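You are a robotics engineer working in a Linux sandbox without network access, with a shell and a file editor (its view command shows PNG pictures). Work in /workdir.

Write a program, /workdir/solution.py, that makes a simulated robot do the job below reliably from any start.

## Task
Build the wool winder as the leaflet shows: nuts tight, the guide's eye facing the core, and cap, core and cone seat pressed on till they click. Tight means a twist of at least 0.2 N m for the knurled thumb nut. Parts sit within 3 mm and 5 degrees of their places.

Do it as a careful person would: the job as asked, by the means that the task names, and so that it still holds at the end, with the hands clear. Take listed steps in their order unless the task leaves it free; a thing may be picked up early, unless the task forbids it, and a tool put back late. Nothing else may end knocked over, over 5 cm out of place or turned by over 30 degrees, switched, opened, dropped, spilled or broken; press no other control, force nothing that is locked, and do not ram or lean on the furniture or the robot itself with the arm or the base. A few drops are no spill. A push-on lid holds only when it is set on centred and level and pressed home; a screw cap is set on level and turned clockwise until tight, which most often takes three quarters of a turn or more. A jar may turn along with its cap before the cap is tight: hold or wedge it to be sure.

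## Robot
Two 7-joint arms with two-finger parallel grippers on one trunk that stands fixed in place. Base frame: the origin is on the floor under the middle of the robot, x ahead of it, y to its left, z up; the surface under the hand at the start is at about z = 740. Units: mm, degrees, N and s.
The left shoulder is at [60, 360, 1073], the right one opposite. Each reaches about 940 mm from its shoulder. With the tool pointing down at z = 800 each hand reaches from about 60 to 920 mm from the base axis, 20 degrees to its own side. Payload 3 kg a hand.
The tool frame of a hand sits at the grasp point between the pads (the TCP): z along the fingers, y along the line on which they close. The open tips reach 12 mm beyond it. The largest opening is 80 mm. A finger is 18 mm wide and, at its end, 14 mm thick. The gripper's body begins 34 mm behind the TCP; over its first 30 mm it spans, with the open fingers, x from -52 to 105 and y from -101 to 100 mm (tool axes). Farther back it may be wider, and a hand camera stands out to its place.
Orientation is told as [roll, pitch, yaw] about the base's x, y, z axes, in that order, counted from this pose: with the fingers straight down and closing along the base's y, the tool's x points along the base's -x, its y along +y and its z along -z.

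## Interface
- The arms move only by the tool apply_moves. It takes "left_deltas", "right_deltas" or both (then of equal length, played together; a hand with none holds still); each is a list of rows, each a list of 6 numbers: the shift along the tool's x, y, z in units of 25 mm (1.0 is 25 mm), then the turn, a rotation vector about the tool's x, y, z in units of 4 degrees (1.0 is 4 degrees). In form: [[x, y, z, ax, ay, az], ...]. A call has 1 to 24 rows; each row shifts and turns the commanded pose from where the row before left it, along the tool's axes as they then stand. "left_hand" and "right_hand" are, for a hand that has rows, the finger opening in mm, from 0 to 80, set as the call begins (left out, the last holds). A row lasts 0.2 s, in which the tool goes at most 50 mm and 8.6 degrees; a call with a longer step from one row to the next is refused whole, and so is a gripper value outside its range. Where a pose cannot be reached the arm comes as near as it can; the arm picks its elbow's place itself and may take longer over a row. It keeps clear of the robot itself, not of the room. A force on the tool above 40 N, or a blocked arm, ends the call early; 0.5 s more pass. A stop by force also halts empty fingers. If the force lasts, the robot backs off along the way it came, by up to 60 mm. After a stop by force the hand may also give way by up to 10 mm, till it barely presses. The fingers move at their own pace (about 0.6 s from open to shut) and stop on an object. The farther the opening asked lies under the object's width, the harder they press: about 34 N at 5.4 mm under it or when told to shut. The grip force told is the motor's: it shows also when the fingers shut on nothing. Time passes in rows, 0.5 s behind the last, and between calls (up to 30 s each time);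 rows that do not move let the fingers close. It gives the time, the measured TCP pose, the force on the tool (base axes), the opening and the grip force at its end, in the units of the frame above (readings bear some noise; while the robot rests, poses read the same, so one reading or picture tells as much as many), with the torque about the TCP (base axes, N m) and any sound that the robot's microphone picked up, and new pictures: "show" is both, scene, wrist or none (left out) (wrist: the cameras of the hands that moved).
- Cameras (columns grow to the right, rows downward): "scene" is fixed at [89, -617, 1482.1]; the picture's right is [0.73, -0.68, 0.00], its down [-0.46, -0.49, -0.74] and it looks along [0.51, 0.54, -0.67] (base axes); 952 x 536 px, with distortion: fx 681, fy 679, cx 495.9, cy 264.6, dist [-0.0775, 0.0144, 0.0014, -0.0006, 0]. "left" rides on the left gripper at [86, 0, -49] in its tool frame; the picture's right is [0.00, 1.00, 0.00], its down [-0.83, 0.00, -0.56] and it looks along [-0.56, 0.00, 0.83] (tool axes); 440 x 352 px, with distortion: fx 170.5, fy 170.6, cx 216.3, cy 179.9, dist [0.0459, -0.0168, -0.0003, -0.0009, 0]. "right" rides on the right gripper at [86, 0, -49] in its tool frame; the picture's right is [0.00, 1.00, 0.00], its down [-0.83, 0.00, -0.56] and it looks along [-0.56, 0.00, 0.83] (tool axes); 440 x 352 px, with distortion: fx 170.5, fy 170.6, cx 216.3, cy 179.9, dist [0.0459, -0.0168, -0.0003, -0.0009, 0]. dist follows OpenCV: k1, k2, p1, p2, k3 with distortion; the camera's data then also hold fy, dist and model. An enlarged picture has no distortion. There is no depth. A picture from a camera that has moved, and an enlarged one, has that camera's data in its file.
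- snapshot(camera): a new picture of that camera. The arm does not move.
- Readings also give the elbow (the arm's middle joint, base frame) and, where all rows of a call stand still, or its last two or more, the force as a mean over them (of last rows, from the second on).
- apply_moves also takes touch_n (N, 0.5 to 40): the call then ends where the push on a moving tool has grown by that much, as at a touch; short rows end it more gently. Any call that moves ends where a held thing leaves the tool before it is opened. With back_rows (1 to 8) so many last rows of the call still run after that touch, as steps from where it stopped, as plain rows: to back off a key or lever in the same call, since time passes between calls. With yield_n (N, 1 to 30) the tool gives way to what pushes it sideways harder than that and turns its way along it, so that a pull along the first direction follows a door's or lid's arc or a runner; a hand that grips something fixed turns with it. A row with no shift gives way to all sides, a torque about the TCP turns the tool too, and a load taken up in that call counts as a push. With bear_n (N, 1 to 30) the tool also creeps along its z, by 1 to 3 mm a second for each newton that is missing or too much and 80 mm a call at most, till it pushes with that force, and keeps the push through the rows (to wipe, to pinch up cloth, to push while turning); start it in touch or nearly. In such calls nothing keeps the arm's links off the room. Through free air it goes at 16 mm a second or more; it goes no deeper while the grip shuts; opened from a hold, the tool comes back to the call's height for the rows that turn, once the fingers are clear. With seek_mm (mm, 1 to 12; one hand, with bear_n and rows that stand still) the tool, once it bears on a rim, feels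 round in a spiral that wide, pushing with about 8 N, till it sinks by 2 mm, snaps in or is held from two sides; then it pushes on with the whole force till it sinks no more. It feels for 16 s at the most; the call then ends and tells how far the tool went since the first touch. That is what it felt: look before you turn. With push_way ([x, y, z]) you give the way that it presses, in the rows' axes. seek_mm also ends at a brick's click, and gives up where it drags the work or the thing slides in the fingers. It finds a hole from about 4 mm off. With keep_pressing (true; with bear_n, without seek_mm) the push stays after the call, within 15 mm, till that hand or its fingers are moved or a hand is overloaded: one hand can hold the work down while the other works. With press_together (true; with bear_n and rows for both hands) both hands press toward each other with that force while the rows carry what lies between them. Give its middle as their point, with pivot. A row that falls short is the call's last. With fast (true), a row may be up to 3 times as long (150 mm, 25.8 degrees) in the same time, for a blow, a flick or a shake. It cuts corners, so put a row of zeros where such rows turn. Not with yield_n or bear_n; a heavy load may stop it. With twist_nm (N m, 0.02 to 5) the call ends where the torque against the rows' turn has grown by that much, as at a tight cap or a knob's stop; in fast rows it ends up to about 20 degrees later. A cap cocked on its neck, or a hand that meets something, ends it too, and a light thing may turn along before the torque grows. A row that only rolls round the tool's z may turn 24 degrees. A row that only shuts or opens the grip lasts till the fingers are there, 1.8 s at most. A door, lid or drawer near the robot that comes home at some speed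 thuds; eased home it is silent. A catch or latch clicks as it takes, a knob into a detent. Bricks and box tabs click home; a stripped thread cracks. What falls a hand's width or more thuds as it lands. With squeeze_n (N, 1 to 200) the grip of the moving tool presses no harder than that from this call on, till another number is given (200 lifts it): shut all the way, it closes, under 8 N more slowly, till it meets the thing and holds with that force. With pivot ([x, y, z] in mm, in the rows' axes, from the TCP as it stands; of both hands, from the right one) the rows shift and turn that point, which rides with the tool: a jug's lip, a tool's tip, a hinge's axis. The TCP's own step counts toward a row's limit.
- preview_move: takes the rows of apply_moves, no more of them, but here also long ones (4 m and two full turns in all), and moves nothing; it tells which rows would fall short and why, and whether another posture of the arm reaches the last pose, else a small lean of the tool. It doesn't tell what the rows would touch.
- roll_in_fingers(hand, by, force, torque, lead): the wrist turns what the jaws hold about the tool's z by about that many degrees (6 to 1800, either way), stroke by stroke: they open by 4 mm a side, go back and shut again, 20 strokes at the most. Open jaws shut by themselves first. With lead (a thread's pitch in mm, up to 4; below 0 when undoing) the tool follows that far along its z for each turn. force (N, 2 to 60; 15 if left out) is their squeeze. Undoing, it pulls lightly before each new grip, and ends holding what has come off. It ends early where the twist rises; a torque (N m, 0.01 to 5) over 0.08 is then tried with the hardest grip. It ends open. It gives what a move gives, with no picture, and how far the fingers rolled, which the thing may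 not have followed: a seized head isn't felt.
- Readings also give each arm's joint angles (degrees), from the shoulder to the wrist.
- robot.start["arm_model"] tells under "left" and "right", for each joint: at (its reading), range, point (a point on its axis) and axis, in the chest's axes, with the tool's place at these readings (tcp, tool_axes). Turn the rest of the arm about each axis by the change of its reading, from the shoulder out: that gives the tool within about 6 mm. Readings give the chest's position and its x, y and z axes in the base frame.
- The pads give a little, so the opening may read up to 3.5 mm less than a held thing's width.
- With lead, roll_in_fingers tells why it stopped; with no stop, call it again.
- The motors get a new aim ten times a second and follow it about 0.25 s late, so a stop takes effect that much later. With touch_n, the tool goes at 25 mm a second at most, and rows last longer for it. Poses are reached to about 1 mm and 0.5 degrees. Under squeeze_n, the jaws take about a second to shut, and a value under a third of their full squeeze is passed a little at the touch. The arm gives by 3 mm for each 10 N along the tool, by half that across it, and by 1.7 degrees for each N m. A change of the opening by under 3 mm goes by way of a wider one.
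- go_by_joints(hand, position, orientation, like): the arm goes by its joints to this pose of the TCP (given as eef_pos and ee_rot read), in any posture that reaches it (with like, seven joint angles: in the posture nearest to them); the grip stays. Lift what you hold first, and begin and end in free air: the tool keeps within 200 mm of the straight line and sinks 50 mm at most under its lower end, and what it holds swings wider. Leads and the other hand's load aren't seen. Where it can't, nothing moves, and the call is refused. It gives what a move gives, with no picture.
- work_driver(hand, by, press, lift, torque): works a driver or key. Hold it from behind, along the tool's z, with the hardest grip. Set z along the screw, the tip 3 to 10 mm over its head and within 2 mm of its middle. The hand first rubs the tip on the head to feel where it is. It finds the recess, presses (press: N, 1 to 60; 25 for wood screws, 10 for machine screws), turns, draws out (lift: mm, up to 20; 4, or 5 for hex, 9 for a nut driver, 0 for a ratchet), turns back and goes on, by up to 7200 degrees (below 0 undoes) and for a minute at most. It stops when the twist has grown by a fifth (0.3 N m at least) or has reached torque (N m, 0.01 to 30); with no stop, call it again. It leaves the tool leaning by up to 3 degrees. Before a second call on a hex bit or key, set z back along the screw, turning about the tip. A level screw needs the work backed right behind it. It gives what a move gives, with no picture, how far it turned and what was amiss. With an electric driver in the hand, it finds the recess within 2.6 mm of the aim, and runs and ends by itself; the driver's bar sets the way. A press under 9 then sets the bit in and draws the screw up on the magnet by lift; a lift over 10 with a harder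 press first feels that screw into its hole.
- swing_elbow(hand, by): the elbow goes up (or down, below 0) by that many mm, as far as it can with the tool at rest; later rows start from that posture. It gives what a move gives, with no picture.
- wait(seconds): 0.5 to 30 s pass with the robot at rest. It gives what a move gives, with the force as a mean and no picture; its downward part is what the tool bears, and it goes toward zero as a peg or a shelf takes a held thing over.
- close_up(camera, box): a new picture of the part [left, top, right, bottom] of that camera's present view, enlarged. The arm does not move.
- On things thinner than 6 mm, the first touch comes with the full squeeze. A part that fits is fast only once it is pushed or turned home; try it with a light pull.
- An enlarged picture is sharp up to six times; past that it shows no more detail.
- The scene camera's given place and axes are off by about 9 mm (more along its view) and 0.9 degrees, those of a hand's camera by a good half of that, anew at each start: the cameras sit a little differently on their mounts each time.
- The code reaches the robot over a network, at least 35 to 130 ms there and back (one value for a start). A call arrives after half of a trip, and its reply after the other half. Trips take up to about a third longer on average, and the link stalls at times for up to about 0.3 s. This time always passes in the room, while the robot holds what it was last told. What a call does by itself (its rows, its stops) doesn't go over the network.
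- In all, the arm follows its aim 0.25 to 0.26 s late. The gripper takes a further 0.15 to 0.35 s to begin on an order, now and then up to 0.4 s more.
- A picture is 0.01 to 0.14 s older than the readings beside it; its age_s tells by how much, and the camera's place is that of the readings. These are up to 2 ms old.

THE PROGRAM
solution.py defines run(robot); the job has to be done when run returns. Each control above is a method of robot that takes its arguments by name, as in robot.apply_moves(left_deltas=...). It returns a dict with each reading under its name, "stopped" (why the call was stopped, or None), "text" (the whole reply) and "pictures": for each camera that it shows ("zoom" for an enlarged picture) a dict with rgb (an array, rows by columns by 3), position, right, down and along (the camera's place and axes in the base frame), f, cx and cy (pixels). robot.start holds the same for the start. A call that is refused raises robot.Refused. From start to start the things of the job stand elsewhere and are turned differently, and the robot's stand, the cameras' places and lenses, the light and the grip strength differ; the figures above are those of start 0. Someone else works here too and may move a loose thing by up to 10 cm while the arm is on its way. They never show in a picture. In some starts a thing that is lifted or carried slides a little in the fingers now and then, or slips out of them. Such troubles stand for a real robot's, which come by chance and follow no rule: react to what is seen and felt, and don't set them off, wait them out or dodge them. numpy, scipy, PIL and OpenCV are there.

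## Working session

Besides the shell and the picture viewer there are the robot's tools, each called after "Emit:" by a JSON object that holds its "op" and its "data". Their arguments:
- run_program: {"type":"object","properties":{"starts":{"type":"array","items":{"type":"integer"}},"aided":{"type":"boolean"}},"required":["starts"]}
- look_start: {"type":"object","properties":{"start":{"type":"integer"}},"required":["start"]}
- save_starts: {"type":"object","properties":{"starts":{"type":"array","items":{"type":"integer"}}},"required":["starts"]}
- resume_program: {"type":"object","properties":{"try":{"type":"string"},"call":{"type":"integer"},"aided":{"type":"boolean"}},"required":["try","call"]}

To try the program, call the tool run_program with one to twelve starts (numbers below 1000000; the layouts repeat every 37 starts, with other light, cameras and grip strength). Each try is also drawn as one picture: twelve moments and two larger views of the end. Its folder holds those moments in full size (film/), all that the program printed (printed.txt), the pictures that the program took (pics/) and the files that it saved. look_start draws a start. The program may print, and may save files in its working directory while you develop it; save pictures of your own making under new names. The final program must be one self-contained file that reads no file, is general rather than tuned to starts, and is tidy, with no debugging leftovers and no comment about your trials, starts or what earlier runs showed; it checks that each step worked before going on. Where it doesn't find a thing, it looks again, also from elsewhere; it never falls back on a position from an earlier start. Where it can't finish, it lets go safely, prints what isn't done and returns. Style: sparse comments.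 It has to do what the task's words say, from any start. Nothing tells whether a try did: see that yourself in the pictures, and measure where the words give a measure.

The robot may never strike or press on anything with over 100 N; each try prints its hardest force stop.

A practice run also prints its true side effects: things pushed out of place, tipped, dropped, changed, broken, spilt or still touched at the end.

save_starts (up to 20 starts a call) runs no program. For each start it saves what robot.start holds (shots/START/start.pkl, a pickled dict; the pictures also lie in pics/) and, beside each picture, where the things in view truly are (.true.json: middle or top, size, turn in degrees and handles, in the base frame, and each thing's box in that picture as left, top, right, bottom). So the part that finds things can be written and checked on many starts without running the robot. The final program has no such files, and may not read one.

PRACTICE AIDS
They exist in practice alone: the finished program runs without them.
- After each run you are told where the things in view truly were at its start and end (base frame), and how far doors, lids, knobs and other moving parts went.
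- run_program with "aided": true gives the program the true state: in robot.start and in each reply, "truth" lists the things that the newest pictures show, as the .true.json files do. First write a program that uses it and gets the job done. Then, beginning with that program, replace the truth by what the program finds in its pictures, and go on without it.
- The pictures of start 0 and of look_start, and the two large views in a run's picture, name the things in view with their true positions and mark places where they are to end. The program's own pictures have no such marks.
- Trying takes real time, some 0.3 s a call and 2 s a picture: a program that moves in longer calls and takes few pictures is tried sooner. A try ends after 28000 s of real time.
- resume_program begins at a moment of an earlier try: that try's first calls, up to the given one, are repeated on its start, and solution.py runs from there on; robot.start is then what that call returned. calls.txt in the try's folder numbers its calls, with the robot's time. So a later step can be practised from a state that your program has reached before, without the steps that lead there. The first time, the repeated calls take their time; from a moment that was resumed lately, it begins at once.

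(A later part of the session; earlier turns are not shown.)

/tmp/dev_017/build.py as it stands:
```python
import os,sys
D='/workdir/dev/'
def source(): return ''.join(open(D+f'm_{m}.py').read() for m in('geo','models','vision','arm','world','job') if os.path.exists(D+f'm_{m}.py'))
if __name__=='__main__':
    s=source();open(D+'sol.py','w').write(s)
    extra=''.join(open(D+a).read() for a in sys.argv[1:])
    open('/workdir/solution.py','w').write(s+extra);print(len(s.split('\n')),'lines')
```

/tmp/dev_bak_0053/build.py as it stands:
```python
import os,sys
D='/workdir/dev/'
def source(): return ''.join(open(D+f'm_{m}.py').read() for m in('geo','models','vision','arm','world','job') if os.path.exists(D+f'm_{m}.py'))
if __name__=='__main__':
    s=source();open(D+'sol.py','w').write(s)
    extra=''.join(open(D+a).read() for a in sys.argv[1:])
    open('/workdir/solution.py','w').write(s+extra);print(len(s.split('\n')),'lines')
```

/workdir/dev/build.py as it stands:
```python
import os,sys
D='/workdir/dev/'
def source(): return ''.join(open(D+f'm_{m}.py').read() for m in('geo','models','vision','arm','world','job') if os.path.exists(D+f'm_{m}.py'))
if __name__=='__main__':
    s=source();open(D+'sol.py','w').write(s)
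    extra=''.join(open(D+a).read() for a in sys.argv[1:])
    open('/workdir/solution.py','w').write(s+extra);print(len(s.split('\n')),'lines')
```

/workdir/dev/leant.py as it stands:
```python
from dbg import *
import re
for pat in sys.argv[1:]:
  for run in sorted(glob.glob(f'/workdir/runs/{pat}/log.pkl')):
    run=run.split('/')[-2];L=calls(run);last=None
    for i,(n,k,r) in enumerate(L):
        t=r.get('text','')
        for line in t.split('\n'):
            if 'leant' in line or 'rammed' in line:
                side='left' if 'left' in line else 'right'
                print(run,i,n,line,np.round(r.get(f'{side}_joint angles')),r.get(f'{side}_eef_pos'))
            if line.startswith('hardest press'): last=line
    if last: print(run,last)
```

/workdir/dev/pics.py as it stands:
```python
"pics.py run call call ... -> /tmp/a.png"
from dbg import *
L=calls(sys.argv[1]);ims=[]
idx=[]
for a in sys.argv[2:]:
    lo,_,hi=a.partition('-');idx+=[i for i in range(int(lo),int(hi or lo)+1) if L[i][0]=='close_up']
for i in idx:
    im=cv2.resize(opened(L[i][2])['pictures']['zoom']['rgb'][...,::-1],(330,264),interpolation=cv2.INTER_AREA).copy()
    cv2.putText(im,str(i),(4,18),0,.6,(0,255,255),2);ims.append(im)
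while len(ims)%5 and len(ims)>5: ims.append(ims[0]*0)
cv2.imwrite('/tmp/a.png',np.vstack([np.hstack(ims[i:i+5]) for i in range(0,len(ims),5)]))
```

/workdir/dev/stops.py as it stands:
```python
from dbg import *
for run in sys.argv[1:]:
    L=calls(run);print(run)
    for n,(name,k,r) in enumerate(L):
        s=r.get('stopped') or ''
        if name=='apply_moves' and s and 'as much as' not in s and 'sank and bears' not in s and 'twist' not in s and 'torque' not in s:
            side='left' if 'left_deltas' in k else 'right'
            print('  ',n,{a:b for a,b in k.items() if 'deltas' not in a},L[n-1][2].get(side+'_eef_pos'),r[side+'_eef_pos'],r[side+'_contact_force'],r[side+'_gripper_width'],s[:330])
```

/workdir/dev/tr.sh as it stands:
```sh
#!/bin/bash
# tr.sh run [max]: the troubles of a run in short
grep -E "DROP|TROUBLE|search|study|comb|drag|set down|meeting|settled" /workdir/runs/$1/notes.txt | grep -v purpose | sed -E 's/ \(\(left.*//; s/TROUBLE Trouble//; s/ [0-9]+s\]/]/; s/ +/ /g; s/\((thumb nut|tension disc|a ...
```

View /tmp/a.png

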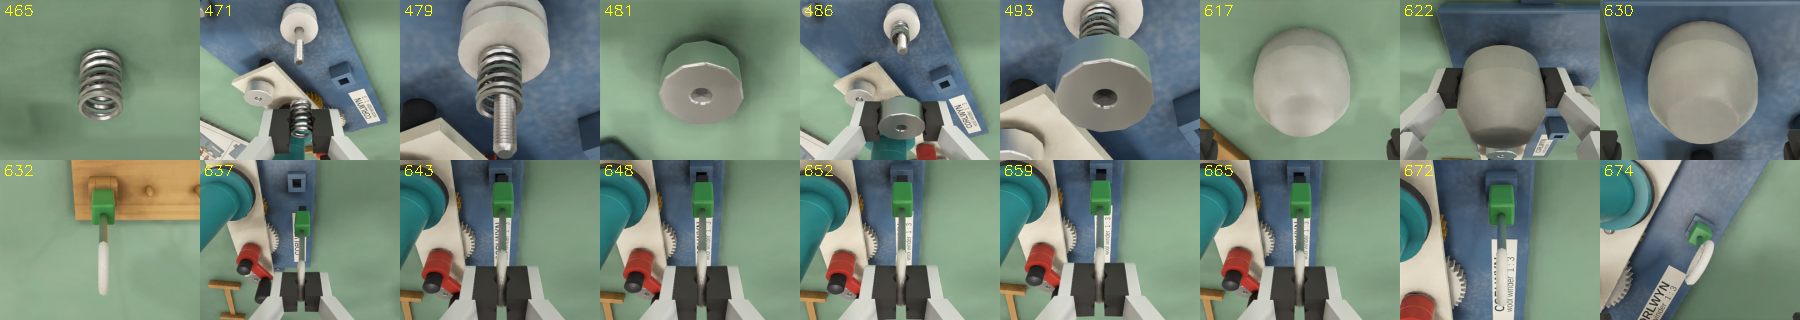

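```bash
cd /workdir/dev && cp final_sol.py final_035.py && python build.py hook.py
```

```text
2438 lines
```

Emit:
{"op": "run_program", "data": {"starts": [31,32,33,36,64,65,66,67,69,70,71,72]}}

```text
start 31: the program ran to its end; ended at 963 s after 584 calls; force stops 0; side effects: none; picture: runs/036_start31/film.png
truly, at the start (base frame, mm): large white gear middle [393.0, 155.0, 762.0], turned -35.0 degrees; yellow gear middle [633.0, 528.0, 751.0], turned -99.0 degrees; small orange gear middle [457.0, 372.0, 762.0], turned -11.0 degrees; black spacer middle [584.0, 472.0, 752.0], turned 119.0 degrees; black spacer middle [670.0, 414.0, 752.0], turned 144.0 degrees; gear cover middle [774.0, 396.0, 757.0], turned -91.0 degrees; red crank middle [611.0, -373.0, 764.0], turned 62.0 degrees; black platter middle [407.0, -181.0, 760.0], turned 60.0 degrees; yarn guide middle [762.0, -299.0, 807.0], turned -3.0 degrees; white tension disc middle [683.0, -189.0, 744.0], turned -173.0 degrees; white tension disc middle [465.0, -11.0, 744.0], turned -59.0 degrees; tension spring middle [688.0, -345.0, 749.0], turned -65.0 degrees; black axle cap middle [504.0, -168.0, 748.0], turned -6.0 degrees; teal core middle [851.0, -294.0, 781.0], turned -88.0 degrees; knurled thumb nut middle [805.0, 225.0, 748.0], turned -10.0 degrees; knurled thumb nut middle [716.0, 73.0, 748.0], turned 168.0 degrees
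truly, at the end (base frame, mm): large white gear middle [622.0, 151.0, 776.0], turned -29.0 degrees; yellow gear middle [622.0, 90.0, 765.0], turned -143.0 degrees; small orange gear middle [622.0, 54.0, 776.0], turned -31.0 degrees; black spacer middle [622.0, 0.0, 764.0], turned 66.0 degrees; black spacer middle [621.0, 205.0, 764.0], turned 124.0 degrees; gear cover middle [621.0, 103.0, 780.0], turned -90.0 degrees; red crank middle [640.0, 161.0, 815.0], turned -149.0 degrees; black platter middle [622.0, 54.0, 806.0], turned 89.0 degrees; yarn guide middle [552.0, 54.0, 811.0], turned 90.0 degrees; white tension disc middle [557.0, -35.0, 777.0], turned -158.0 degrees; white tension disc middle [557.0, -34.0, 768.0], turned -75.0 degrees; tension spring middle [557.0, -35.0, 791.0], turned -34.0 degrees; black axle cap middle [622.0, 151.0, 819.0], turned 7.0 degrees; teal core middle [622.0, 54.0, 848.0], turned -58.0 degrees; knurled thumb nut middle [557.0, -35.0, 808.0], turned -47.0 degrees; knurled thumb nut middle [622.0, 205.0, 791.0], turned 152.0 degrees
cpu 27 s, clock 963 s

start 32: the program ran to its end; ended at 1627 s after 890 calls; force stops 0; side effects: none; picture: runs/036_start32/film.png
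truly, at the start (base frame, mm): large white gear middle [406.0, 145.0, 762.0], turned -65.0 degrees; yellow gear middle [519.0, 195.0, 751.0], turned 24.0 degrees; small orange gear middle [471.0, 297.0, 762.0], turned -177.0 degrees; black spacer middle [476.0, 401.0, 752.0], turned -6.0 degrees; black spacer middle [820.0, 273.0, 752.0], turned 40.0 degrees; gear cover middle [739.0, 283.0, 757.0], turned -99.0 degrees; red crank middle [664.0, -183.0, 768.0], turned -36.0 degrees; black platter middle [416.0, -396.0, 760.0], turned 2.0 degrees; yarn guide middle [694.0, -412.0, 807.0], turned -1.0 degrees; white tension disc middle [715.0, 25.0, 744.0], turned -8.0 degrees; white tension disc middle [729.0, -96.0, 744.0], turned -80.0 degrees; tension spring middle [861.0, -356.0, 749.0], turned 111.0 degrees; black axle cap middle [748.0, -179.0, 748.0], turned -141.0 degrees; teal core middle [407.0, -169.0, 781.0], turned -168.0 degrees; knurled thumb nut middle [472.0, -155.0, 748.0], turned -56.0 degrees; knurled thumb nut middle [768.0, -29.0, 748.0], turned 174.0 degrees
truly, at the end (base frame, mm): large white gear middle [622.0, 50.0, 776.0], turned -88.0 degrees; yellow gear middle [622.0, -10.0, 765.0], turned 6.0 degrees; small orange gear middle [622.0, -47.0, 776.0], turned 151.0 degrees; black spacer middle [622.0, -100.0, 764.0], turned -52.0 degrees; black spacer middle [622.0, 105.0, 764.0], turned 26.0 degrees; gear cover middle [622.0, 3.0, 780.0], turned -90.0 degrees; red crank middle [621.0, 71.0, 815.0], turned -87.0 degrees; black platter middle [622.0, -47.0, 806.0], turned 31.0 degrees; yarn guide middle [694.0, -412.0, 807.0], turned -1.0 degrees; white tension disc middle [557.0, -135.0, 768.0], turned -9.0 degrees; white tension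 disc middle [557.0, -135.0, 777.0], turned -78.0 degrees; tension spring middle [494.0, -85.0, 747.0], turned -35.0 degrees; black axle cap middle [622.0, 50.0, 819.0], turned -127.0 degrees; teal core middle [622.0, -47.0, 848.0], turned -168.0 degrees; knurled thumb nut middle [622.0, 105.0, 791.0], turned -52.0 degrees; knurled thumb nut middle [622.0, -100.0, 791.0], turned 148.0 degrees
Stopped: the left arm did not get through. Not done: tension spring, thumb nut, cone seat, yarn guide
cpu 144 s, clock 1627 s

start 33: the program ran to its end; ended at 1231 s after 687 calls; force stops 1, the hardest at 40 N; side effects: none; picture: runs/036_start33/film.png
truly, at the start (base frame, mm): large white gear middle [538.0, 315.0, 762.0], turned -154.0 degrees; yellow gear middle [493.0, 444.0, 751.0], turned 98.0 degrees; small orange gear middle [706.0, -14.0, 762.0], turned -101.0 degrees; black spacer middle [707.0, 287.0, 752.0], turned -169.0 degrees; black spacer middle [776.0, -18.0, 752.0], turned -136.0 degrees; gear cover middle [775.0, 225.0, 757.0], turned -84.0 degrees; red crank middle [593.0, -292.0, 764.0], turned -108.0 degrees; black platter middle [447.0, -326.0, 760.0], turned 101.0 degrees; yarn guide middle [760.0, -392.0, 807.0], turned 12.0 degrees; white tension disc middle [936.0, -377.0, 744.0], turned 180.0 degrees; white tension disc middle [777.0, 31.0, 744.0], turned -49.0 degrees; tension spring middle [758.0, -294.0, 757.0], turned -122.0 degrees; black axle cap middle [721.0, -59.0, 748.0], turned 124.0 degrees; teal core middle [631.0, -504.0, 781.0], turned 47.0 degrees; knurled thumb nut middle [697.0, -159.0, 748.0], turned -44.0 degrees; knurled thumb nut middle [464.0, 138.0, 748.0], turned 170.0 degrees
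truly, at the end (base frame, mm): large white gear middle [622.0, 51.0, 776.0], turned -179.0 degrees; yellow gear middle [622.0, -10.0, 765.0], turned 52.0 degrees; small orange gear middle [622.0, -46.0, 776.0], turned -120.0 degrees; black spacer middle [622.0, -100.0, 764.0], turned -179.0 degrees; black spacer middle [622.0, 105.0, 764.0], turned -106.0 degrees; gear cover middle [621.0, 3.0, 780.0], turned -90.0 degrees; red crank middle [632.0, 68.0, 815.0], turned -119.0 degrees; black platter middle [622.0, -47.0, 806.0], turned 120.0 degrees; yarn guide middle [552.0, -46.0, 811.0], turned 90.0 degrees; white tension disc middle [557.0, -135.0, 777.0], turned -160.0 degrees; white tension disc middle [557.0, -134.0, 768.0], turned -29.0 degrees; tension spring middle [557.0, -136.0, 791.0], turned -112.0 degrees; black axle cap middle [622.0, 51.0, 819.0], turned 138.0 degrees; teal core middle [622.0, -47.0, 848.0], turned 92.0 degrees; knurled thumb nut middle [622.0, 105.0, 791.0], turned -50.0 degrees; knurled thumb nut middle [622.0, -100.0, 791.0], turned 138.0 degrees
cpu 82 s, clock 1231 s

start 36: the program ran to its end; ended at 924 s after 559 calls; force stops 0; side effects: none; picture: runs/036_start36/film.png
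truly, at the start (base frame, mm): large white gear middle [465.0, 358.0, 762.0], turned -148.0 degrees; yellow gear middle [411.0, 509.0, 751.0], turned 50.0 degrees; small orange gear middle [634.0, 383.0, 762.0], turned 162.0 degrees; black spacer middle [833.0, 479.0, 752.0], turned 104.0 degrees; black spacer middle [554.0, 500.0, 752.0], turned -118.0 degrees; gear cover middle [725.0, 316.0, 757.0], turned -82.0 degrees; red crank middle [569.0, -197.0, 764.0], turned 66.0 degrees; black platter middle [633.0, -316.0, 760.0], turned -30.0 degrees; yarn guide middle [767.0, -258.0, 807.0], turned -11.0 degrees; white tension disc middle [575.0, -112.0, 744.0], turned 175.0 degrees; white tension disc middle [517.0, -262.0, 744.0], turned 158.0 degrees; tension spring middle [436.0, -309.0, 749.0], turned 102.0 degrees; black axle cap middle [776.0, 36.0, 748.0], turned 73.0 degrees; teal core middle [448.0, -165.0, 781.0], turned 122.0 degrees; knurled thumb nut middle [715.0, 29.0, 748.0], turned 1.0 degrees; knurled thumb nut middle [566.0, 401.0, 748.0], turned 140.0 degrees
truly, at the end (base frame, mm): large white gear middle [622.0, 200.0, 776.0], turned -165.0 degrees; yellow gear middle [622.0, 140.0, 765.0], turned 1.0 degrees; small orange gear middle [622.0, 104.0, 776.0], turned 130.0 degrees; black spacer middle [622.0, 50.0, 764.0], turned 85.0 degrees; black spacer middle [622.0, 255.0, 764.0], turned -150.0 degrees; gear cover middle [623.0, 152.0, 780.0], turned -90.0 degrees; red crank middle [642.0, 205.0, 815.0], turned -167.0 degrees; black platter middle [621.0, 103.0, 806.0], turned 10.0 degrees; yarn guide middle [552.0, 103.0, 811.0], turned 90.0 degrees; white tension disc middle [557.0, 15.0, 768.0], turned -170.0 degrees; white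 tension disc middle [557.0, 15.0, 777.0], turned -172.0 degrees; tension spring middle [556.0, 14.0, 791.0], turned 132.0 degrees; black axle cap middle [622.0, 200.0, 819.0], turned 86.0 degrees; teal core middle [621.0, 103.0, 848.0], turned 137.0 degrees; knurled thumb nut middle [622.0, 50.0, 791.0], turned -22.0 degrees; knurled thumb nut middle [557.0, 15.0, 808.0], turned 69.0 degrees
cpu 27 s, clock 924 s

start 64: the program ran to its end; ended at 914 s after 551 calls; force stops 0; side effects: none; picture: runs/036_start64/film.png
truly, at the start (base frame, mm): large white gear middle [431.0, 65.0, 762.0], turned -26.0 degrees; yellow gear middle [477.0, 483.0, 751.0], turned 90.0 degrees; small orange gear middle [443.0, 229.0, 762.0], turned 47.0 degrees; black spacer middle [480.0, 181.0, 752.0], turned 150.0 degrees; black spacer middle [550.0, 346.0, 752.0], turned -71.0 degrees; gear cover middle [748.0, 396.0, 757.0], turned -101.0 degrees; red crank middle [588.0, -233.0, 764.0], turned -102.0 degrees; black platter middle [375.0, -160.0, 760.0], turned -145.0 degrees; yarn guide middle [734.0, -280.0, 807.0], turned -11.0 degrees; white tension disc middle [718.0, -357.0, 744.0], turned -125.0 degrees; white tension disc middle [723.0, -25.0, 744.0], turned 136.0 degrees; tension spring middle [871.0, -303.0, 749.0], turned 167.0 degrees; black axle cap middle [645.0, -164.0, 748.0], turned 130.0 degrees; teal core middle [407.0, -35.0, 781.0], turned 169.0 degrees; knurled thumb nut middle [737.0, -80.0, 748.0], turned 164.0 degrees; knurled thumb nut middle [736.0, 66.0, 748.0], turned -150.0 degrees
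truly, at the end (base frame, mm): large white gear middle [622.0, 151.0, 776.0], turned -15.0 degrees; yellow gear middle [622.0, 90.0, 765.0], turned 46.0 degrees; small orange gear middle [622.0, 54.0, 776.0], turned 43.0 degrees; black spacer middle [622.0, 206.0, 764.0], turned 150.0 degrees; black spacer middle [622.0, 0.0, 764.0], turned -101.0 degrees; gear cover middle [621.0, 103.0, 780.0], turned -90.0 degrees; red crank middle [617.0, 170.0, 815.0], turned -75.0 degrees; black platter middle [622.0, 54.0, 806.0], turned -137.0 degrees; yarn guide middle [552.0, 54.0, 811.0], turned 90.0 degrees; white tension disc middle [557.0, -34.0, 777.0], turned -94.0 degrees; white tension disc middle [558.0, -35.0, 768.0], turned 137.0 degrees; tension spring middle [557.0, -33.0, 791.0], turned -162.0 degrees; black axle cap middle [622.0, 150.0, 820.0], turned 160.0 degrees; teal core middle [622.0, 54.0, 848.0], turned 168.0 degrees; knurled thumb nut middle [622.0, 0.0, 791.0], turned 152.0 degrees; knurled thumb nut middle [622.0, 205.0, 791.0], turned -163.0 degrees
cpu 26 s, clock 914 s

start 65: the program ran to its end; ended at 971 s after 575 calls; force stops 0; side effects: none; picture: runs/036_start65/film.png
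truly, at the start (base frame, mm): large white gear middle [441.0, 314.0, 762.0], turned 19.0 degrees; yellow gear middle [642.0, 325.0, 751.0], turned 178.0 degrees; small orange gear middle [595.0, 516.0, 762.0], turned 37.0 degrees; black spacer middle [703.0, 246.0, 752.0], turned -40.0 degrees; black spacer middle [466.0, 87.0, 752.0], turned 76.0 degrees; gear cover middle [764.0, 400.0, 757.0], turned -91.0 degrees; red crank middle [629.0, -224.0, 764.0], turned 21.0 degrees; black platter middle [450.0, -137.0, 760.0], turned 71.0 degrees; yarn guide middle [750.0, -288.0, 807.0], turned -3.0 degrees; white tension disc middle [443.0, -368.0, 744.0], turned 107.0 degrees; white tension disc middle [589.0, -363.0, 744.0], turned 9.0 degrees; tension spring middle [837.0, -242.0, 749.0], turned 98.0 degrees; black axle cap middle [767.0, 128.0, 748.0], turned -102.0 degrees; teal core middle [524.0, -257.0, 781.0], turned 53.0 degrees; knurled thumb nut middle [731.0, -5.0, 748.0], turned -157.0 degrees; knurled thumb nut middle [488.0, 45.0, 748.0], turned -16.0 degrees
truly, at the end (base frame, mm): large white gear middle [622.0, 151.0, 776.0], turned 9.0 degrees; yellow gear middle [622.0, 90.0, 765.0], turned 148.0 degrees; small orange gear middle [622.0, 54.0, 776.0], turned -14.0 degrees; black spacer middle [622.0, 0.0, 764.0], turned -69.0 degrees; black spacer middle [622.0, 205.0, 764.0], turned 89.0 degrees; gear cover middle [622.0, 103.0, 780.0], turned -90.0 degrees; red crank middle [629.0, 170.0, 815.0], turned -110.0 degrees; black platter middle [622.0, 54.0, 806.0], turned 46.0 degrees; yarn guide middle [552.0, 54.0, 811.0], turned 90.0 degrees; white tension disc middle [557.0, -34.0, 777.0], turned 135.0 degrees; white tension disc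 middle [557.0, -35.0, 768.0], turned 40.0 degrees; tension spring middle [556.0, -35.0, 791.0], turned 126.0 degrees; black axle cap middle [622.0, 151.0, 819.0], turned -132.0 degrees; teal core middle [622.0, 54.0, 848.0], turned 83.0 degrees; knurled thumb nut middle [622.0, 205.0, 791.0], turned -180.0 degrees; knurled thumb nut middle [557.0, -35.0, 808.0], turned -41.0 degrees
cpu 33 s, clock 970 s

start 66: the program ran to its end; ended at 910 s after 569 calls; force stops 0; side effects: none; picture: runs/036_start66/film.png
truly, at the start (base frame, mm): large white gear middle [461.0, 248.0, 762.0], turned 146.0 degrees; yellow gear middle [431.0, 349.0, 751.0], turned 1.0 degrees; small orange gear middle [600.0, 342.0, 762.0], turned -118.0 degrees; black spacer middle [480.0, 93.0, 752.0], turned -58.0 degrees; black spacer middle [549.0, 67.0, 752.0], turned 137.0 degrees; gear cover middle [718.0, 360.0, 757.0], turned -82.0 degrees; red crank middle [685.0, -472.0, 764.0], turned -44.0 degrees; black platter middle [596.0, -251.0, 760.0], turned -76.0 degrees; yarn guide middle [862.0, -320.0, 807.0], turned -13.0 degrees; white tension disc middle [728.0, -287.0, 744.0], turned -136.0 degrees; white tension disc middle [551.0, -443.0, 744.0], turned 12.0 degrees; tension spring middle [761.0, -334.0, 749.0], turned -33.0 degrees; black axle cap middle [689.0, -210.0, 748.0], turned 102.0 degrees; teal core middle [686.0, -364.0, 781.0], turned -65.0 degrees; knurled thumb nut middle [816.0, -27.0, 748.0], turned 68.0 degrees; knurled thumb nut middle [773.0, 23.0, 748.0], turned -77.0 degrees
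truly, at the end (base frame, mm): large white gear middle [672.0, 101.0, 776.0], turned 134.0 degrees; yellow gear middle [672.0, 40.0, 765.0], turned -30.0 degrees; small orange gear middle [672.0, 4.0, 776.0], turned -132.0 degrees; black spacer middle [672.0, -49.0, 764.0], turned -59.0 degrees; black spacer middle [672.0, 155.0, 764.0], turned 80.0 degrees; gear cover middle [673.0, 53.0, 780.0], turned -90.0 degrees; red crank middle [677.0, 120.0, 815.0], turned -105.0 degrees; black platter middle [672.0, 4.0, 806.0], turned -12.0 degrees; yarn guide middle [602.0, 4.0, 811.0], turned 90.0 degrees; white tension disc middle [607.0, -85.0, 768.0], turned -118.0 degrees; white tension disc middle [607.0, -85.0, 777.0], turned 42.0 degrees; tension spring middle [607.0, -86.0, 791.0], turned -28.0 degrees; black axle cap middle [672.0, 101.0, 819.0], turned 120.0 degrees; teal core middle [672.0, 4.0, 848.0], turned -34.0 degrees; knurled thumb nut middle [672.0, -50.0, 791.0], turned 45.0 degrees; knurled thumb nut middle [672.0, 155.0, 791.0], turned -100.0 degrees
cpu 27 s, clock 910 s

start 67: the program ran to its end; ended at 1076 s after 616 calls; force stops 0; side effects: none; picture: runs/036_start67/film.png
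truly, at the start (base frame, mm): large white gear middle [391.0, 322.0, 762.0], turned -87.0 degrees; yellow gear middle [441.0, 490.0, 751.0], turned 42.0 degrees; small orange gear middle [660.0, 363.0, 762.0], turned -128.0 degrees; black spacer middle [536.0, 458.0, 752.0], turned -100.0 degrees; black spacer middle [508.0, -21.0, 752.0], turned 101.0 degrees; gear cover middle [820.0, 339.0, 757.0], turned -67.0 degrees; red crank middle [742.0, 140.0, 764.0], turned -97.0 degrees; black platter middle [649.0, -292.0, 760.0], turned 59.0 degrees; yarn guide middle [757.0, -300.0, 807.0], turned 0.0 degrees; white tension disc middle [746.0, 49.0, 744.0], turned 108.0 degrees; white tension disc middle [404.0, -237.0, 744.0], turned 110.0 degrees; tension spring middle [718.0, -118.0, 749.0], turned -102.0 degrees; black axle cap middle [401.0, 21.0, 748.0], turned 171.0 degrees; teal core middle [413.0, -151.0, 781.0], turned -30.0 degrees; knurled thumb nut middle [590.0, 265.0, 748.0], turned 75.0 degrees; knurled thumb nut middle [438.0, 110.0, 748.0], turned 9.0 degrees
truly, at the end (base frame, mm): large white gear middle [622.0, 150.0, 776.0], turned -102.0 degrees; yellow gear middle [622.0, 90.0, 765.0], turned -6.0 degrees; small orange gear middle [622.0, 54.0, 776.0], turned -153.0 degrees; black spacer middle [622.0, 0.0, 764.0], turned 97.0 degrees; black spacer middle [622.0, 205.0, 764.0], turned 176.0 degrees; gear cover middle [621.0, 102.0, 780.0], turned -90.0 degrees; red crank middle [626.0, 171.0, 815.0], turned -101.0 degrees; black platter middle [622.0, 54.0, 806.0], turned 87.0 degrees; yarn guide middle [552.0, 54.0, 811.0], turned 90.0 degrees; white tension disc middle [557.0, -35.0, 768.0], turned 61.0 degrees; white tension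 disc middle [556.0, -35.0, 777.0], turned 124.0 degrees; tension spring middle [557.0, -36.0, 791.0], turned -87.0 degrees; black axle cap middle [622.0, 151.0, 819.0], turned 155.0 degrees; teal core middle [622.0, 54.0, 848.0], turned 0.0 degrees; knurled thumb nut middle [557.0, -35.0, 808.0], turned 16.0 degrees; knurled thumb nut middle [622.0, 0.0, 791.0], turned -18.0 degrees
cpu 45 s, clock 1076 s

start 69: the program ran to its end; ended at 873 s after 535 calls; force stops 0; side effects: none; picture: runs/036_start69/film.png
truly, at the start (base frame, mm): large white gear middle [406.0, 145.0, 762.0], turned -65.0 degrees; yellow gear middle [519.0, 195.0, 751.0], turned 24.0 degrees; small orange gear middle [471.0, 297.0, 762.0], turned -177.0 degrees; black spacer middle [476.0, 401.0, 752.0], turned -6.0 degrees; black spacer middle [820.0, 273.0, 752.0], turned 40.0 degrees; gear cover middle [739.0, 283.0, 757.0], turned -99.0 degrees; red crank middle [664.0, -183.0, 768.0], turned -36.0 degrees; black platter middle [416.0, -396.0, 760.0], turned 2.0 degrees; yarn guide middle [694.0, -412.0, 807.0], turned -1.0 degrees; white tension disc middle [715.0, 25.0, 744.0], turned -8.0 degrees; white tension disc middle [729.0, -96.0, 744.0], turned -80.0 degrees; tension spring middle [861.0, -356.0, 749.0], turned 111.0 degrees; black axle cap middle [748.0, -179.0, 748.0], turned -141.0 degrees; teal core middle [407.0, -169.0, 781.0], turned -168.0 degrees; knurled thumb nut middle [472.0, -155.0, 748.0], turned -56.0 degrees; knurled thumb nut middle [768.0, -29.0, 748.0], turned 174.0 degrees
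truly, at the end (base frame, mm): large white gear middle [622.0, 50.0, 776.0], turned -60.0 degrees; yellow gear middle [622.0, -10.0, 765.0], turned 8.0 degrees; small orange gear middle [622.0, -46.0, 776.0], turned 148.0 degrees; black spacer middle [622.0, -101.0, 764.0], turned -52.0 degrees; black spacer middle [622.0, 105.0, 764.0], turned 25.0 degrees; gear cover middle [622.0, 2.0, 780.0], turned -90.0 degrees; red crank middle [612.0, 68.0, 815.0], turned -59.0 degrees; black platter middle [622.0, -46.0, 806.0], turned 28.0 degrees; yarn guide middle [552.0, -47.0, 811.0], turned 90.0 degrees; white tension disc middle [557.0, -135.0, 768.0], turned -27.0 degrees; white tension disc middle [557.0, -136.0, 777.0], turned -79.0 degrees; tension spring middle [557.0, -136.0, 791.0], turned 141.0 degrees; black axle cap middle [622.0, 50.0, 819.0], turned -110.0 degrees; teal core middle [622.0, -46.0, 848.0], turned -168.0 degrees; knurled thumb nut middle [622.0, 105.0, 791.0], turned -51.0 degrees; knurled thumb nut middle [622.0, -100.0, 791.0], turned 147.0 degrees
cpu 24 s, clock 873 s

start 70: the program ran to its end; ended at 1021 s after 607 calls; force stops 0; side effects: none; picture: runs/036_start70/film.png
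truly, at the start (base frame, mm): large white gear middle [538.0, 315.0, 762.0], turned -154.0 degrees; yellow gear middle [493.0, 444.0, 751.0], turned 98.0 degrees; small orange gear middle [706.0, -14.0, 762.0], turned -101.0 degrees; black spacer middle [707.0, 287.0, 752.0], turned -169.0 degrees; black spacer middle [776.0, -18.0, 752.0], turned -136.0 degrees; gear cover middle [775.0, 225.0, 757.0], turned -84.0 degrees; red crank middle [593.0, -292.0, 764.0], turned -108.0 degrees; black platter middle [447.0, -326.0, 760.0], turned 101.0 degrees; yarn guide middle [760.0, -392.0, 807.0], turned 12.0 degrees; white tension disc middle [936.0, -377.0, 744.0], turned 180.0 degrees; white tension disc middle [777.0, 31.0, 744.0], turned -49.0 degrees; tension spring middle [758.0, -294.0, 757.0], turned -122.0 degrees; black axle cap middle [721.0, -59.0, 748.0], turned 124.0 degrees; teal core middle [631.0, -504.0, 781.0], turned 47.0 degrees; knurled thumb nut middle [697.0, -159.0, 748.0], turned -44.0 degrees; knurled thumb nut middle [464.0, 138.0, 748.0], turned 170.0 degrees
truly, at the end (base frame, mm): large white gear middle [622.0, 50.0, 776.0], turned -165.0 degrees; yellow gear middle [622.0, -10.0, 765.0], turned 59.0 degrees; small orange gear middle [622.0, -46.0, 776.0], turned -102.0 degrees; black spacer middle [622.0, -100.0, 764.0], turned 162.0 degrees; black spacer middle [622.0, 105.0, 764.0], turned -106.0 degrees; gear cover middle [623.0, 2.0, 780.0], turned -90.0 degrees; red crank middle [627.0, 70.0, 815.0], turned -105.0 degrees; black platter middle [623.0, -46.0, 806.0], turned 138.0 degrees; yarn guide middle [552.0, -46.0, 811.0], turned 90.0 degrees; white tension disc middle [557.0, -134.0, 777.0], turned -149.0 degrees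; white tension disc middle [557.0, -134.0, 768.0], turned -80.0 degrees; tension spring middle [557.0, -136.0, 791.0], turned -117.0 degrees; black axle cap middle [622.0, 51.0, 820.0], turned 139.0 degrees; teal core middle [623.0, -46.0, 848.0], turned 92.0 degrees; knurled thumb nut middle [622.0, 105.0, 791.0], turned -51.0 degrees; knurled thumb nut middle [557.0, -135.0, 808.0], turned 115.0 degrees
cpu 43 s, clock 1021 s

start 71: the program ran to its end; ended at 912 s after 548 calls; force stops 0; side effects: none; picture: runs/036_start71/film.png
truly, at the start (base frame, mm): large white gear middle [467.0, 252.0, 762.0], turned 180.0 degrees; yellow gear middle [699.0, 496.0, 751.0], turned 119.0 degrees; small orange gear middle [709.0, 398.0, 762.0], turned -87.0 degrees; black spacer middle [491.0, 78.0, 752.0], turned -125.0 degrees; black spacer middle [658.0, 392.0, 752.0], turned -107.0 degrees; gear cover middle [834.0, 298.0, 757.0], turned -82.0 degrees; red crank middle [809.0, -48.0, 764.0], turned -153.0 degrees; black platter middle [675.0, -310.0, 760.0], turned -60.0 degrees; yarn guide middle [763.0, -346.0, 807.0], turned 1.0 degrees; white tension disc middle [577.0, -251.0, 744.0], turned -17.0 degrees; white tension disc middle [515.0, -404.0, 744.0], turned 124.0 degrees; tension spring middle [578.0, -393.0, 749.0], turned -114.0 degrees; black axle cap middle [651.0, -238.0, 748.0], turned 118.0 degrees; teal core middle [729.0, -456.0, 781.0], turned 0.0 degrees; knurled thumb nut middle [757.0, 345.0, 748.0], turned 179.0 degrees; knurled thumb nut middle [608.0, 271.0, 748.0], turned 64.0 degrees
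truly, at the end (base frame, mm): large white gear middle [672.0, 101.0, 776.0], turned 150.0 degrees; yellow gear middle [672.0, 40.0, 765.0], turned 83.0 degrees; small orange gear middle [672.0, 4.0, 776.0], turned -123.0 degrees; black spacer middle [672.0, 155.0, 764.0], turned -83.0 degrees; black spacer middle [672.0, -50.0, 764.0], turned -137.0 degrees; gear cover middle [672.0, 52.0, 780.0], turned -90.0 degrees; red crank middle [673.0, 121.0, 815.0], turned -93.0 degrees; black platter middle [671.0, 4.0, 806.0], turned -63.0 degrees; yarn guide middle [602.0, 4.0, 811.0], turned 90.0 degrees; white tension disc middle [607.0, -85.0, 768.0], turned -1.0 degrees; white tension disc middle [606.0, -85.0, 777.0], turned 151.0 degrees; tension spring middle [607.0, -85.0, 791.0], turned -86.0 degrees; teal core middle [671.0, 4.0, 848.0], turned 45.0 degrees; knurled thumb nut middle [672.0, -50.0, 791.0], turned 125.0 degrees; knurled thumb nut middle [607.0, -85.0, 808.0], turned 9.0 degrees; knurled thumb nut middle [672.0, 155.0, 791.0], turned 174.0 degrees
cpu 26 s, clock 912 s

start 72: the program ran to its end; ended at 1059 s after 623 calls; force stops 0; side effects: none; picture: runs/036_start72/film.png
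truly, at the start (base frame, mm): large white gear middle [680.0, 284.0, 762.0], turned 91.0 degrees; yellow gear middle [420.0, 215.0, 751.0], turned -177.0 degrees; small orange gear middle [771.0, 72.0, 762.0], turned 50.0 degrees; black spacer middle [760.0, 317.0, 752.0], turned 69.0 degrees; black spacer middle [525.0, 165.0, 752.0], turned 39.0 degrees; gear cover middle [858.0, 321.0, 757.0], turned -113.0 degrees; red crank middle [700.0, -397.0, 764.0], turned 177.0 degrees; black platter middle [483.0, 22.0, 760.0], turned -81.0 degrees; yarn guide middle [807.0, -350.0, 807.0], turned 0.0 degrees; white tension disc middle [571.0, -437.0, 744.0], turned -51.0 degrees; white tension disc middle [812.0, -470.0, 744.0], turned -105.0 degrees; tension spring middle [901.0, -299.0, 749.0], turned 35.0 degrees; black axle cap middle [533.0, 97.0, 748.0], turned 145.0 degrees; teal core middle [600.0, -280.0, 781.0], turned -103.0 degrees; knurled thumb nut middle [786.0, 5.0, 748.0], turned 57.0 degrees; knurled thumb nut middle [798.0, -154.0, 748.0], turned -135.0 degrees
truly, at the end (base frame, mm): large white gear middle [672.0, 101.0, 776.0], turned 75.0 degrees; yellow gear middle [672.0, 40.0, 765.0], turned -179.0 degrees; small orange gear middle [672.0, 4.0, 776.0], turned 44.0 degrees; black spacer middle [672.0, -50.0, 764.0], turned 38.0 degrees; black spacer middle [672.0, 155.0, 764.0], turned 38.0 degrees; gear cover middle [672.0, 53.0, 780.0], turned -90.0 degrees; red crank middle [677.0, 120.0, 815.0], turned -105.0 degrees; black platter middle [672.0, 4.0, 806.0], turned -76.0 degrees; yarn guide middle [602.0, 4.0, 811.0], turned 90.0 degrees; white tension disc middle [607.0, -85.0, 768.0], turned -19.0 degrees; white tension disc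 middle [607.0, -85.0, 777.0], turned -75.0 degrees; tension spring middle [606.0, -86.0, 791.0], turned 34.0 degrees; black axle cap middle [672.0, 101.0, 819.0], turned 129.0 degrees; teal core middle [672.0, 4.0, 848.0], turned -88.0 degrees; knurled thumb nut middle [672.0, 155.0, 791.0], turned 30.0 degrees; knurled thumb nut middle [672.0, -50.0, 791.0], turned -129.0 degrees
cpu 31 s, clock 1059 s
```

```bash
cd /workdir/dev && export OMP_NUM_THREADS=1 OPENBLAS_NUM_THREADS=1; ./tr.sh 036_start32 70; python leant.py '036*' | tail; python stops.py 036_start32 036_start33 | cut -c1-330 | head -20
```

```text
[35] study (0.8) [ 664.1 -183.2 767.2] [-0.1 0.0 0.9]
[121] settled -0.5 
[285] meeting [ 570. -100. 904.4] [-0.0 0.9 -0.1] [-0.3 -0.1 -0.9] [569.8 27.1 903.4] [-0.0 -0.9 -0.1] [-0.1 0.1 -0.9] 0
[384] ('the tension spring is not on its seat')
s0 [392] comb tension spring 0.4 [ 656.4 -110.3 758.0] [-1. 0.0 0. ] (2.0 2.0 2.0)
[399] study (0.1 0.2 0.6) [ 554.5 -144.9 792.5] [-0.5 -0.0 0.8]
[422] ('the tension spring is not on its seat')
s0 [429] comb tension spring 0.2 [603.6 -94.9 789.9 ] [-0.9 0.2 -0.0] (2.0 2.0 2.0)
[437] study (0.2 0.2 0.6) [ 516.5 -111.4 746.6] [ 0.4 0.8 -0.1 ]
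[437] drag tension spring right [ 516.5 -111.4 754.0] [-41.5 17.2 0. ]
[442] ('the tension spring could not be taken')
s0 [469] study () None None
[477] study () None None
s0 [499] study () None None
[510] study () None None
[521] study () None None
s1 [545] study () None None
[552] study (0.3 0.1 0.5) [ 515.2 -111.1 746.2] [ 0.4 0.8 -0.0]
[552] drag tension spring right [ 515.2 -111.1 752.9] [-31.8 31.8 0. ]
[557] ('the tension spring could not be taken')
s0 [584] study () None None
[593] study () None None
s0 [615] study () None None
[624] study () None None
s1 [648] study () None None
[654] study (0.2 0.3 0.6) [ 515.6 -111.6 745.7 ] [ 0.6 0.7 -0.0]
[654] drag tension spring right [ 515.6 -111.6 753.0] [-41.5 17.2 0. ]
[659] ('the tension spring could not be taken')
s0 [687] study () None None
[695] study () None None
s0 [717] study () None None
s1 [741] study () None None
[747] study (0.2 0.2 0.6) [ 517.8 -112.1 747.4] [ 0.5 0.8 -0.1 ]
[747] drag tension spring right [ 517.8 -112.1 754.8] [-41.5 17.2 0. ]
[752] ('the tension spring could not be taken')
s0 [779] study () None None
s0 [801] study () None None
[810] study () None None
s1 [834] study () None None
[840] study (0.1 0.1 0.6) [ 515.1 -111.0 745. ] [-0.4 -0.8 0.0]
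[840] drag tension spring right [ 515.1 -111.0 751.7] [-31.8 31.8 0. ]
[845] ('the tension spring could not be taken')
s0 [854] study (0.3 0.3 0.6) [ 508.3 -102.3 745.9] [0.5 0.8 0.0]
[854] drag tension spring left [ 508.3 -102.3 752.8] [-31.8 31.8 0. ]
[859] ('the tension spring could not be taken')
s0 [867] study (0.2 0.3 0.5) [502.0 -94.3 746.7] [ 0.4 0.9 -0.0]
[868] drag tension spring right [502.0 -94.3 753.6] [-31.8 31.8 0. ]
[873] ('the tension spring could not be taken')
s0 [880] TROUBLE Blocked('the left arm did not get through')
[886] TROUBLE Blocked('the left arm did not get through')
036_start32
036_start33
   48 {'touch_n': 7.0} [621.5, 51.1, 857.2] [621.5, 51.2, 786.3] [-1.0, 1.4, 0.5] 21.5 stopped in row 19 (left hand): the force on the tool passed its limit at 40 N (the readings are from after the stop); the commanded pose is now the measured one
   119 {} [775.2, 226.8, 761.9] [649.6, 106.6, 844.6] [-1.7, 0.0, -0.7] 0.0 stopped in row 10 (left hand): the held thing left the tool; the commanded pose is now the measured one
```

```bash
cd /workdir/dev; for r in 31 33 64 65 66 67 69 70 71 72; do echo == $r; ./tr.sh 036_start$r 40 | grep -v "settled\|meeting" | tail -n +2 | cut -c1-90 | paste -sd' ' | cut -c1-900; done; grep -h "tighten" ../runs/036_start33/notes.txt | cut -c1-330
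```

```text
== 31
[42] TROUBLE Slipped('the white gear left the fingers') [136] study (0.8 0.5) [715.8 73.8 748.2] [-0.0 -0.0 1. ]
== 33
[119] TROUBLE Slipped('the gear cover left the fingers') s0 [124] ('the gear cover could not be taken') s0 [126] drag gear cover left [709.9 175.5 744.3] [-17.2 41.5 0. ] [132] ('the gear cover could not be taken') s0 [134] drag gear cover left [693.2 212.7 745.6] [-17.2 41.5 0. ] [139] ('the gear cover could not be taken') s0 [141] drag gear cover left [678.3 254.2 745.9] [-31.8 31.8 0. ] [146] ('the gear cover could not be taken') s0 [148] drag gear cover left [648.2 284.3 745.8] [-41.5 17.2 0. ] [153] ('the gear cover could not be taken') [250] study (0.3 0.2 0.4 0.3 0.3 0.3) [618.4 147.9 752.6] [-0.0 0.0 1. ] [250] ('the thumb nut could not be taken') s0 [257] comb thumb nut 0.4 [656.5 106.8 763.5] [-1. -0.0 -0.0] (2.0 2.0 2.0) [264] study (0.7 0.4) [617.1 151.0 748.0] [-0.0 0.0 1. ] [279] set down thumb nut [440.9 220.5 748.1] [429] study () None None [429] ('the tension disc could 
== 64
[128] study (0.7 0.4) [736.3 65.8 748.4] [-0. -0. 1.]
== 65
[42] TROUBLE Slipped('the white gear left the fingers') s0 [48] study ((white gear 0.6)) [541.0 222.6 774.3] [-0.0 -0. 1. ] [405] TROUBLE Slipped('the thumb nut left the fingers') s0 [413] comb thumb nut 0.3 [541.0 -50.8 764.5] [-0.5 -0.8 -0.0] (2.0 2.0 2.0)
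== 66
[202] study (0.7 0.4) [816.4 -26.5 747.6] [-0.0 -0.0 1. ] [215] set down thumb nut [500.4 -19.1 748.1]
== 67
[90] study (0.4 0.3 0.4 0.6 0.2 0.4) [508.3 -20.6 753. ] [ 0.0 -0.0 1. ] [113] TROUBLE Slipped('the spacer left the fingers') s0 [120] comb spacer 0.1 [624.0 58.4 805.9] [-0.5 -0.8 0.0] (2.0 2.0 2.0) [128] study (0.7 0.1 0.4) [491.9 184.6 746.8] [-0.3 0.9 -0.0] [143] set down spacer [380.5 -59.6 754.0] [153] study (0.8) [377.8 -56.5 753.0] [0. 0. 1.] [190] study (0.7 0.4) [449.3 -11.3 748.0] [-0.0 -0. 1. ]
== 69

== 70
[42] study ((white gear 0.7)) [542.9 258.7 761.9] [-0. -0. 1.] [201] study (0.8 0.4) [617.0 150.9 747.9] [ 0.0 -0.0 1. ] [216] set down thumb nut [440.5 220.1 746.8 ] [381] set down yarn guide [ 420.7 -259.7 798.8 ] [391] study (0.2 0.9) [ 935.3 -377.6 744.3] [-0. -0. 1.] [406] set down tension disc [399.8 80.3 745.4] [430] study (0.3 0.3 0.8) [ 757.5 -293.9 757.4] [-0.0 -0.0 1. ]
== 71
[47] study () None None [47] ('the white gear could not be taken')
== 72
[137] study () None None [137] ('the thumb nut could not be taken') s0 [150] set down thumb nut [480.4 160.4 748.1] [164] set down thumb nut [399.9 78.8 748.4] [240] TROUBLE Slipped('the thumb nut left the fingers') s0 [333] TROUBLE Slipped('the platter left the fingers') [438] set down tension spring [ 500.8 -140.6 748.2]
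[239 458s]   tighten 0.3 (fingers rolled: 11.0 stopped: the twist at the wrist rose to the torque asked for)
[349 688s]   tighten 0.3 (fingers rolled: 43.0 stopped: the twist at the wrist rose to the torque asked for)
[655 1184s]   tighten 0.3 (fingers rolled: 12.0 stopped: the twist at the wrist rose to the torque asked for)
```

```bash
cd /workdir/dev && export OMP_NUM_THREADS=1 OPENBLAS_NUM_THREADS=1; awk -F'[][ ]' '$2>=368 && $2<=447' ../runs/036_start32/notes.txt | sed -E 's/ +/ /g' | cut -c1-210; tail -4 ../runs/036_start32/notes.txt | cut -c1-500; python pics.py 036_start32 368-447; ls ../runs/036_start32 | tr '\n' ' ' | cut -c1-700; sed -n 60,200p dbg.py; grep -n "def job_at" -A14 hook.py
```

```text
[368 667s] load (0.38 0.41) [-8.23 -0.19 3.69] [-0.11 -0.76 0.02]
[368 667s] base shift True [ 0.38 -0.25 0. ]
[368 667s] verify tension disc 0.83 [-0.71 -0.16 0.12] turn -0.0
[368 667s] verify tension disc 0.82 [-0.28 -0.14 0.3 ] turn -0.0
[371 670s] lowered 30.42 force [-0.1 -0.2 -0.5] off [-0.34 -0.31]
[372 675s] sought 10.79 force [-0.4 -0.5 0.5] off [-1.22 -3. ] clock: 675.3
[373 677s] lowered -1.41 force [-0.8 -1.3 -0.4] off [-1.92 -4.4 ]
[376 679s] verify tension spring 0.3 [ 1.23 -1.08 -0.06] turn -0.0
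[378 682s] verify tension spring 0.29 [-1.23 0.49 -0.04] turn 0.0
[381 690s] verify tension spring 0.38 [-0.96 -0.47 -0.08] turn 0.0
[384 699s] verify tension spring 0.1 [0.96 0.94 0.23] turn -0.0
[384 699s] TROUBLE Trouble('the tension spring is not on its seat') ((left [ 427.8 479. 1030.8] None) (right [ 560.7 -136.5 874.3] None))
[385 700s] search tension spring 0
[392 714s] comb tension spring 0.43 [ 656.49 -110.31 758.06] [-1. 0.04 0. ] (2.07 2.08 2.07)
[399 727s] study ((spacer 0.19) (axle cap 0.24) (tension spring 0.62)) [ 554.56 -144.96 792.53] [-0.54 -0.03 0.84]
[399 727s] == fit tension spring
[402 733s] examine tension spring ((tension spring 0.42)) [0.17 0.26 0.09]
[403 733s] grasp right tension spring tcp in part [ 4. 0. 16.] lean 9.82 roll (426.1 22.4) q7 16.7
[406 737s] shut 12.6 error [-0.26 6.17 -0.05] force [ 1.9 17.4 0.4]
[408 740s] load (0.36 0.26) [ 0.25 -0.13 -0.05] [-0.23 -0.52 -0.1 ]
[408 740s] base shift True [0.27 0.24 0. ]
[408 740s] verify tension disc 0.96 [-0.77 0.46 0.06] turn -0.0
[408 740s] verify tension disc 0.83 [-0.22 0.23 0.64] turn -0.0
[412 744s] lowered 26.11 force [-1.8 -1.4 0.3] off [ 0.3 -1.15]
[413 750s] sought -0.45 force [-0.6 -1.9 1.5] off [-3.5 -4.24] clock: 749.6
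[416 752s] verify tension spring 0.14 [ 0.74 -1.42 -0.14] turn -0.0
[418 755s] verify tension spring 0.27 [-0.89 1.71 -0.02] turn -0.0
[420 757s] verify tension spring 0.01 [-1.2 -0.76 -0.03] turn -0.0
[422 761s] verify tension spring 0.04 [ 1.79 -1.17 -0.1 ] turn -0.0
[422 761s] TROUBLE Trouble('the tension spring is not on its seat') ((left [ 426.7 480.9 1030.7] None) (right [ 555.7 -140.3 873.4] None))
[422 761s] search tension spring 0
[429 773s] comb tension spring 0.25 [603.69 -94.99 789.9 ] [-0.98 0.2 -0.01] (2.08 2.08 2.08)
[437 789s] study ((spacer 0.21) (axle cap 0.28) (tension spring 0.62)) [ 516.56 -111.43 746.67] [ 0.46 0.88 -0.1 ]
[437 789s] == fit tension spring
[437 789s] drag tension spring right [ 516.56 -111.43 754.06] [-41.57 17.22 0. ]
[442 807s] TROUBLE Trouble('the tension spring could not be taken') ((left [ 429.8 480.5 1031.3] None) (right [468.6 -87.9 792.9] None))
[442 807s] search tension spring 0
[874 1587s] search tension spring 0
[880 1604s] TROUBLE Blocked('the left arm did not get through') ((left [ 271.5 -397.8  885.6] None) (right [ 428.9 -478.9 1029.5] None))
[884 1612s] == fit tension spring
[886 1620s] TROUBLE Blocked('the left arm did not get through') ((left [ 262.3 -388.4  885.7] None) (right [ 430.  -480.3 1030. ] None))
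calls.txt film film.png log.pkl notes.txt pics printed.txt solution.py state_109.pkl state_124.pkl state_138.pkl state_192.pkl state_209.pkl state_262.pkl state_278.pkl state_300.pkl state_314.pkl state_318.pkl state_332.pkl state_345.pkl state_35.pkl state_358.pkl state_384.pkl state_399.pkl state_422.pkl state_437.pkl state_442.pkl state_477.pkl state_50.pkl state_557.pkl state_593.pkl state_64.pkl state_659.pkl state_695.pkl state_752.pkl state_779.pkl state_80.pkl state_845.pkl state_854.pkl state_859.pkl state_868.pkl state_873.pkl state_880.pkl state_884.pkl state_886.pkl state_94.pkl 
_h=open('/workdir/dev/hook.py').read();exec(_h[_h.index('_KINDS = '):_h.index('def _saving')])
sol.note=lambda *a:print(*[round(float(w),2) if isinstance(w,(float,np.floating)) else w for w in a])
class Still:
    class Refused(Exception):pass
    "answers previews only"
    def __init__(s,run): s.start=opened(calls(run)[0][2])
    def preview_move(s,**k): return {'text':''}
def job_at(run,n,replay=False):
    r=Replay(run) if replay else Still(run)
    j=Job(r);_restore(j,pickle.load(open(sorted(glob.glob(f'/workdir/runs/{run}'))[-1]+f'/state_{n}.pkl','rb')))
    if replay: r.n=n
    return j
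_job_at=job_at
def job_at(run,n,replay=False):
    j=_job_at(run,n,replay)
    if not replay:
        for a in j.world.arms:
            def play(rows,opening=None,a=a,**k):
                for row in np.array(rows): a.aim=a.aim@Pose(row[:3]*25,turn(row[3:]*4))
                a.pose=a.aim
                if a.load:a.load.pose=a.pose@a.grip
                return True
            a.play=play
    return j
```

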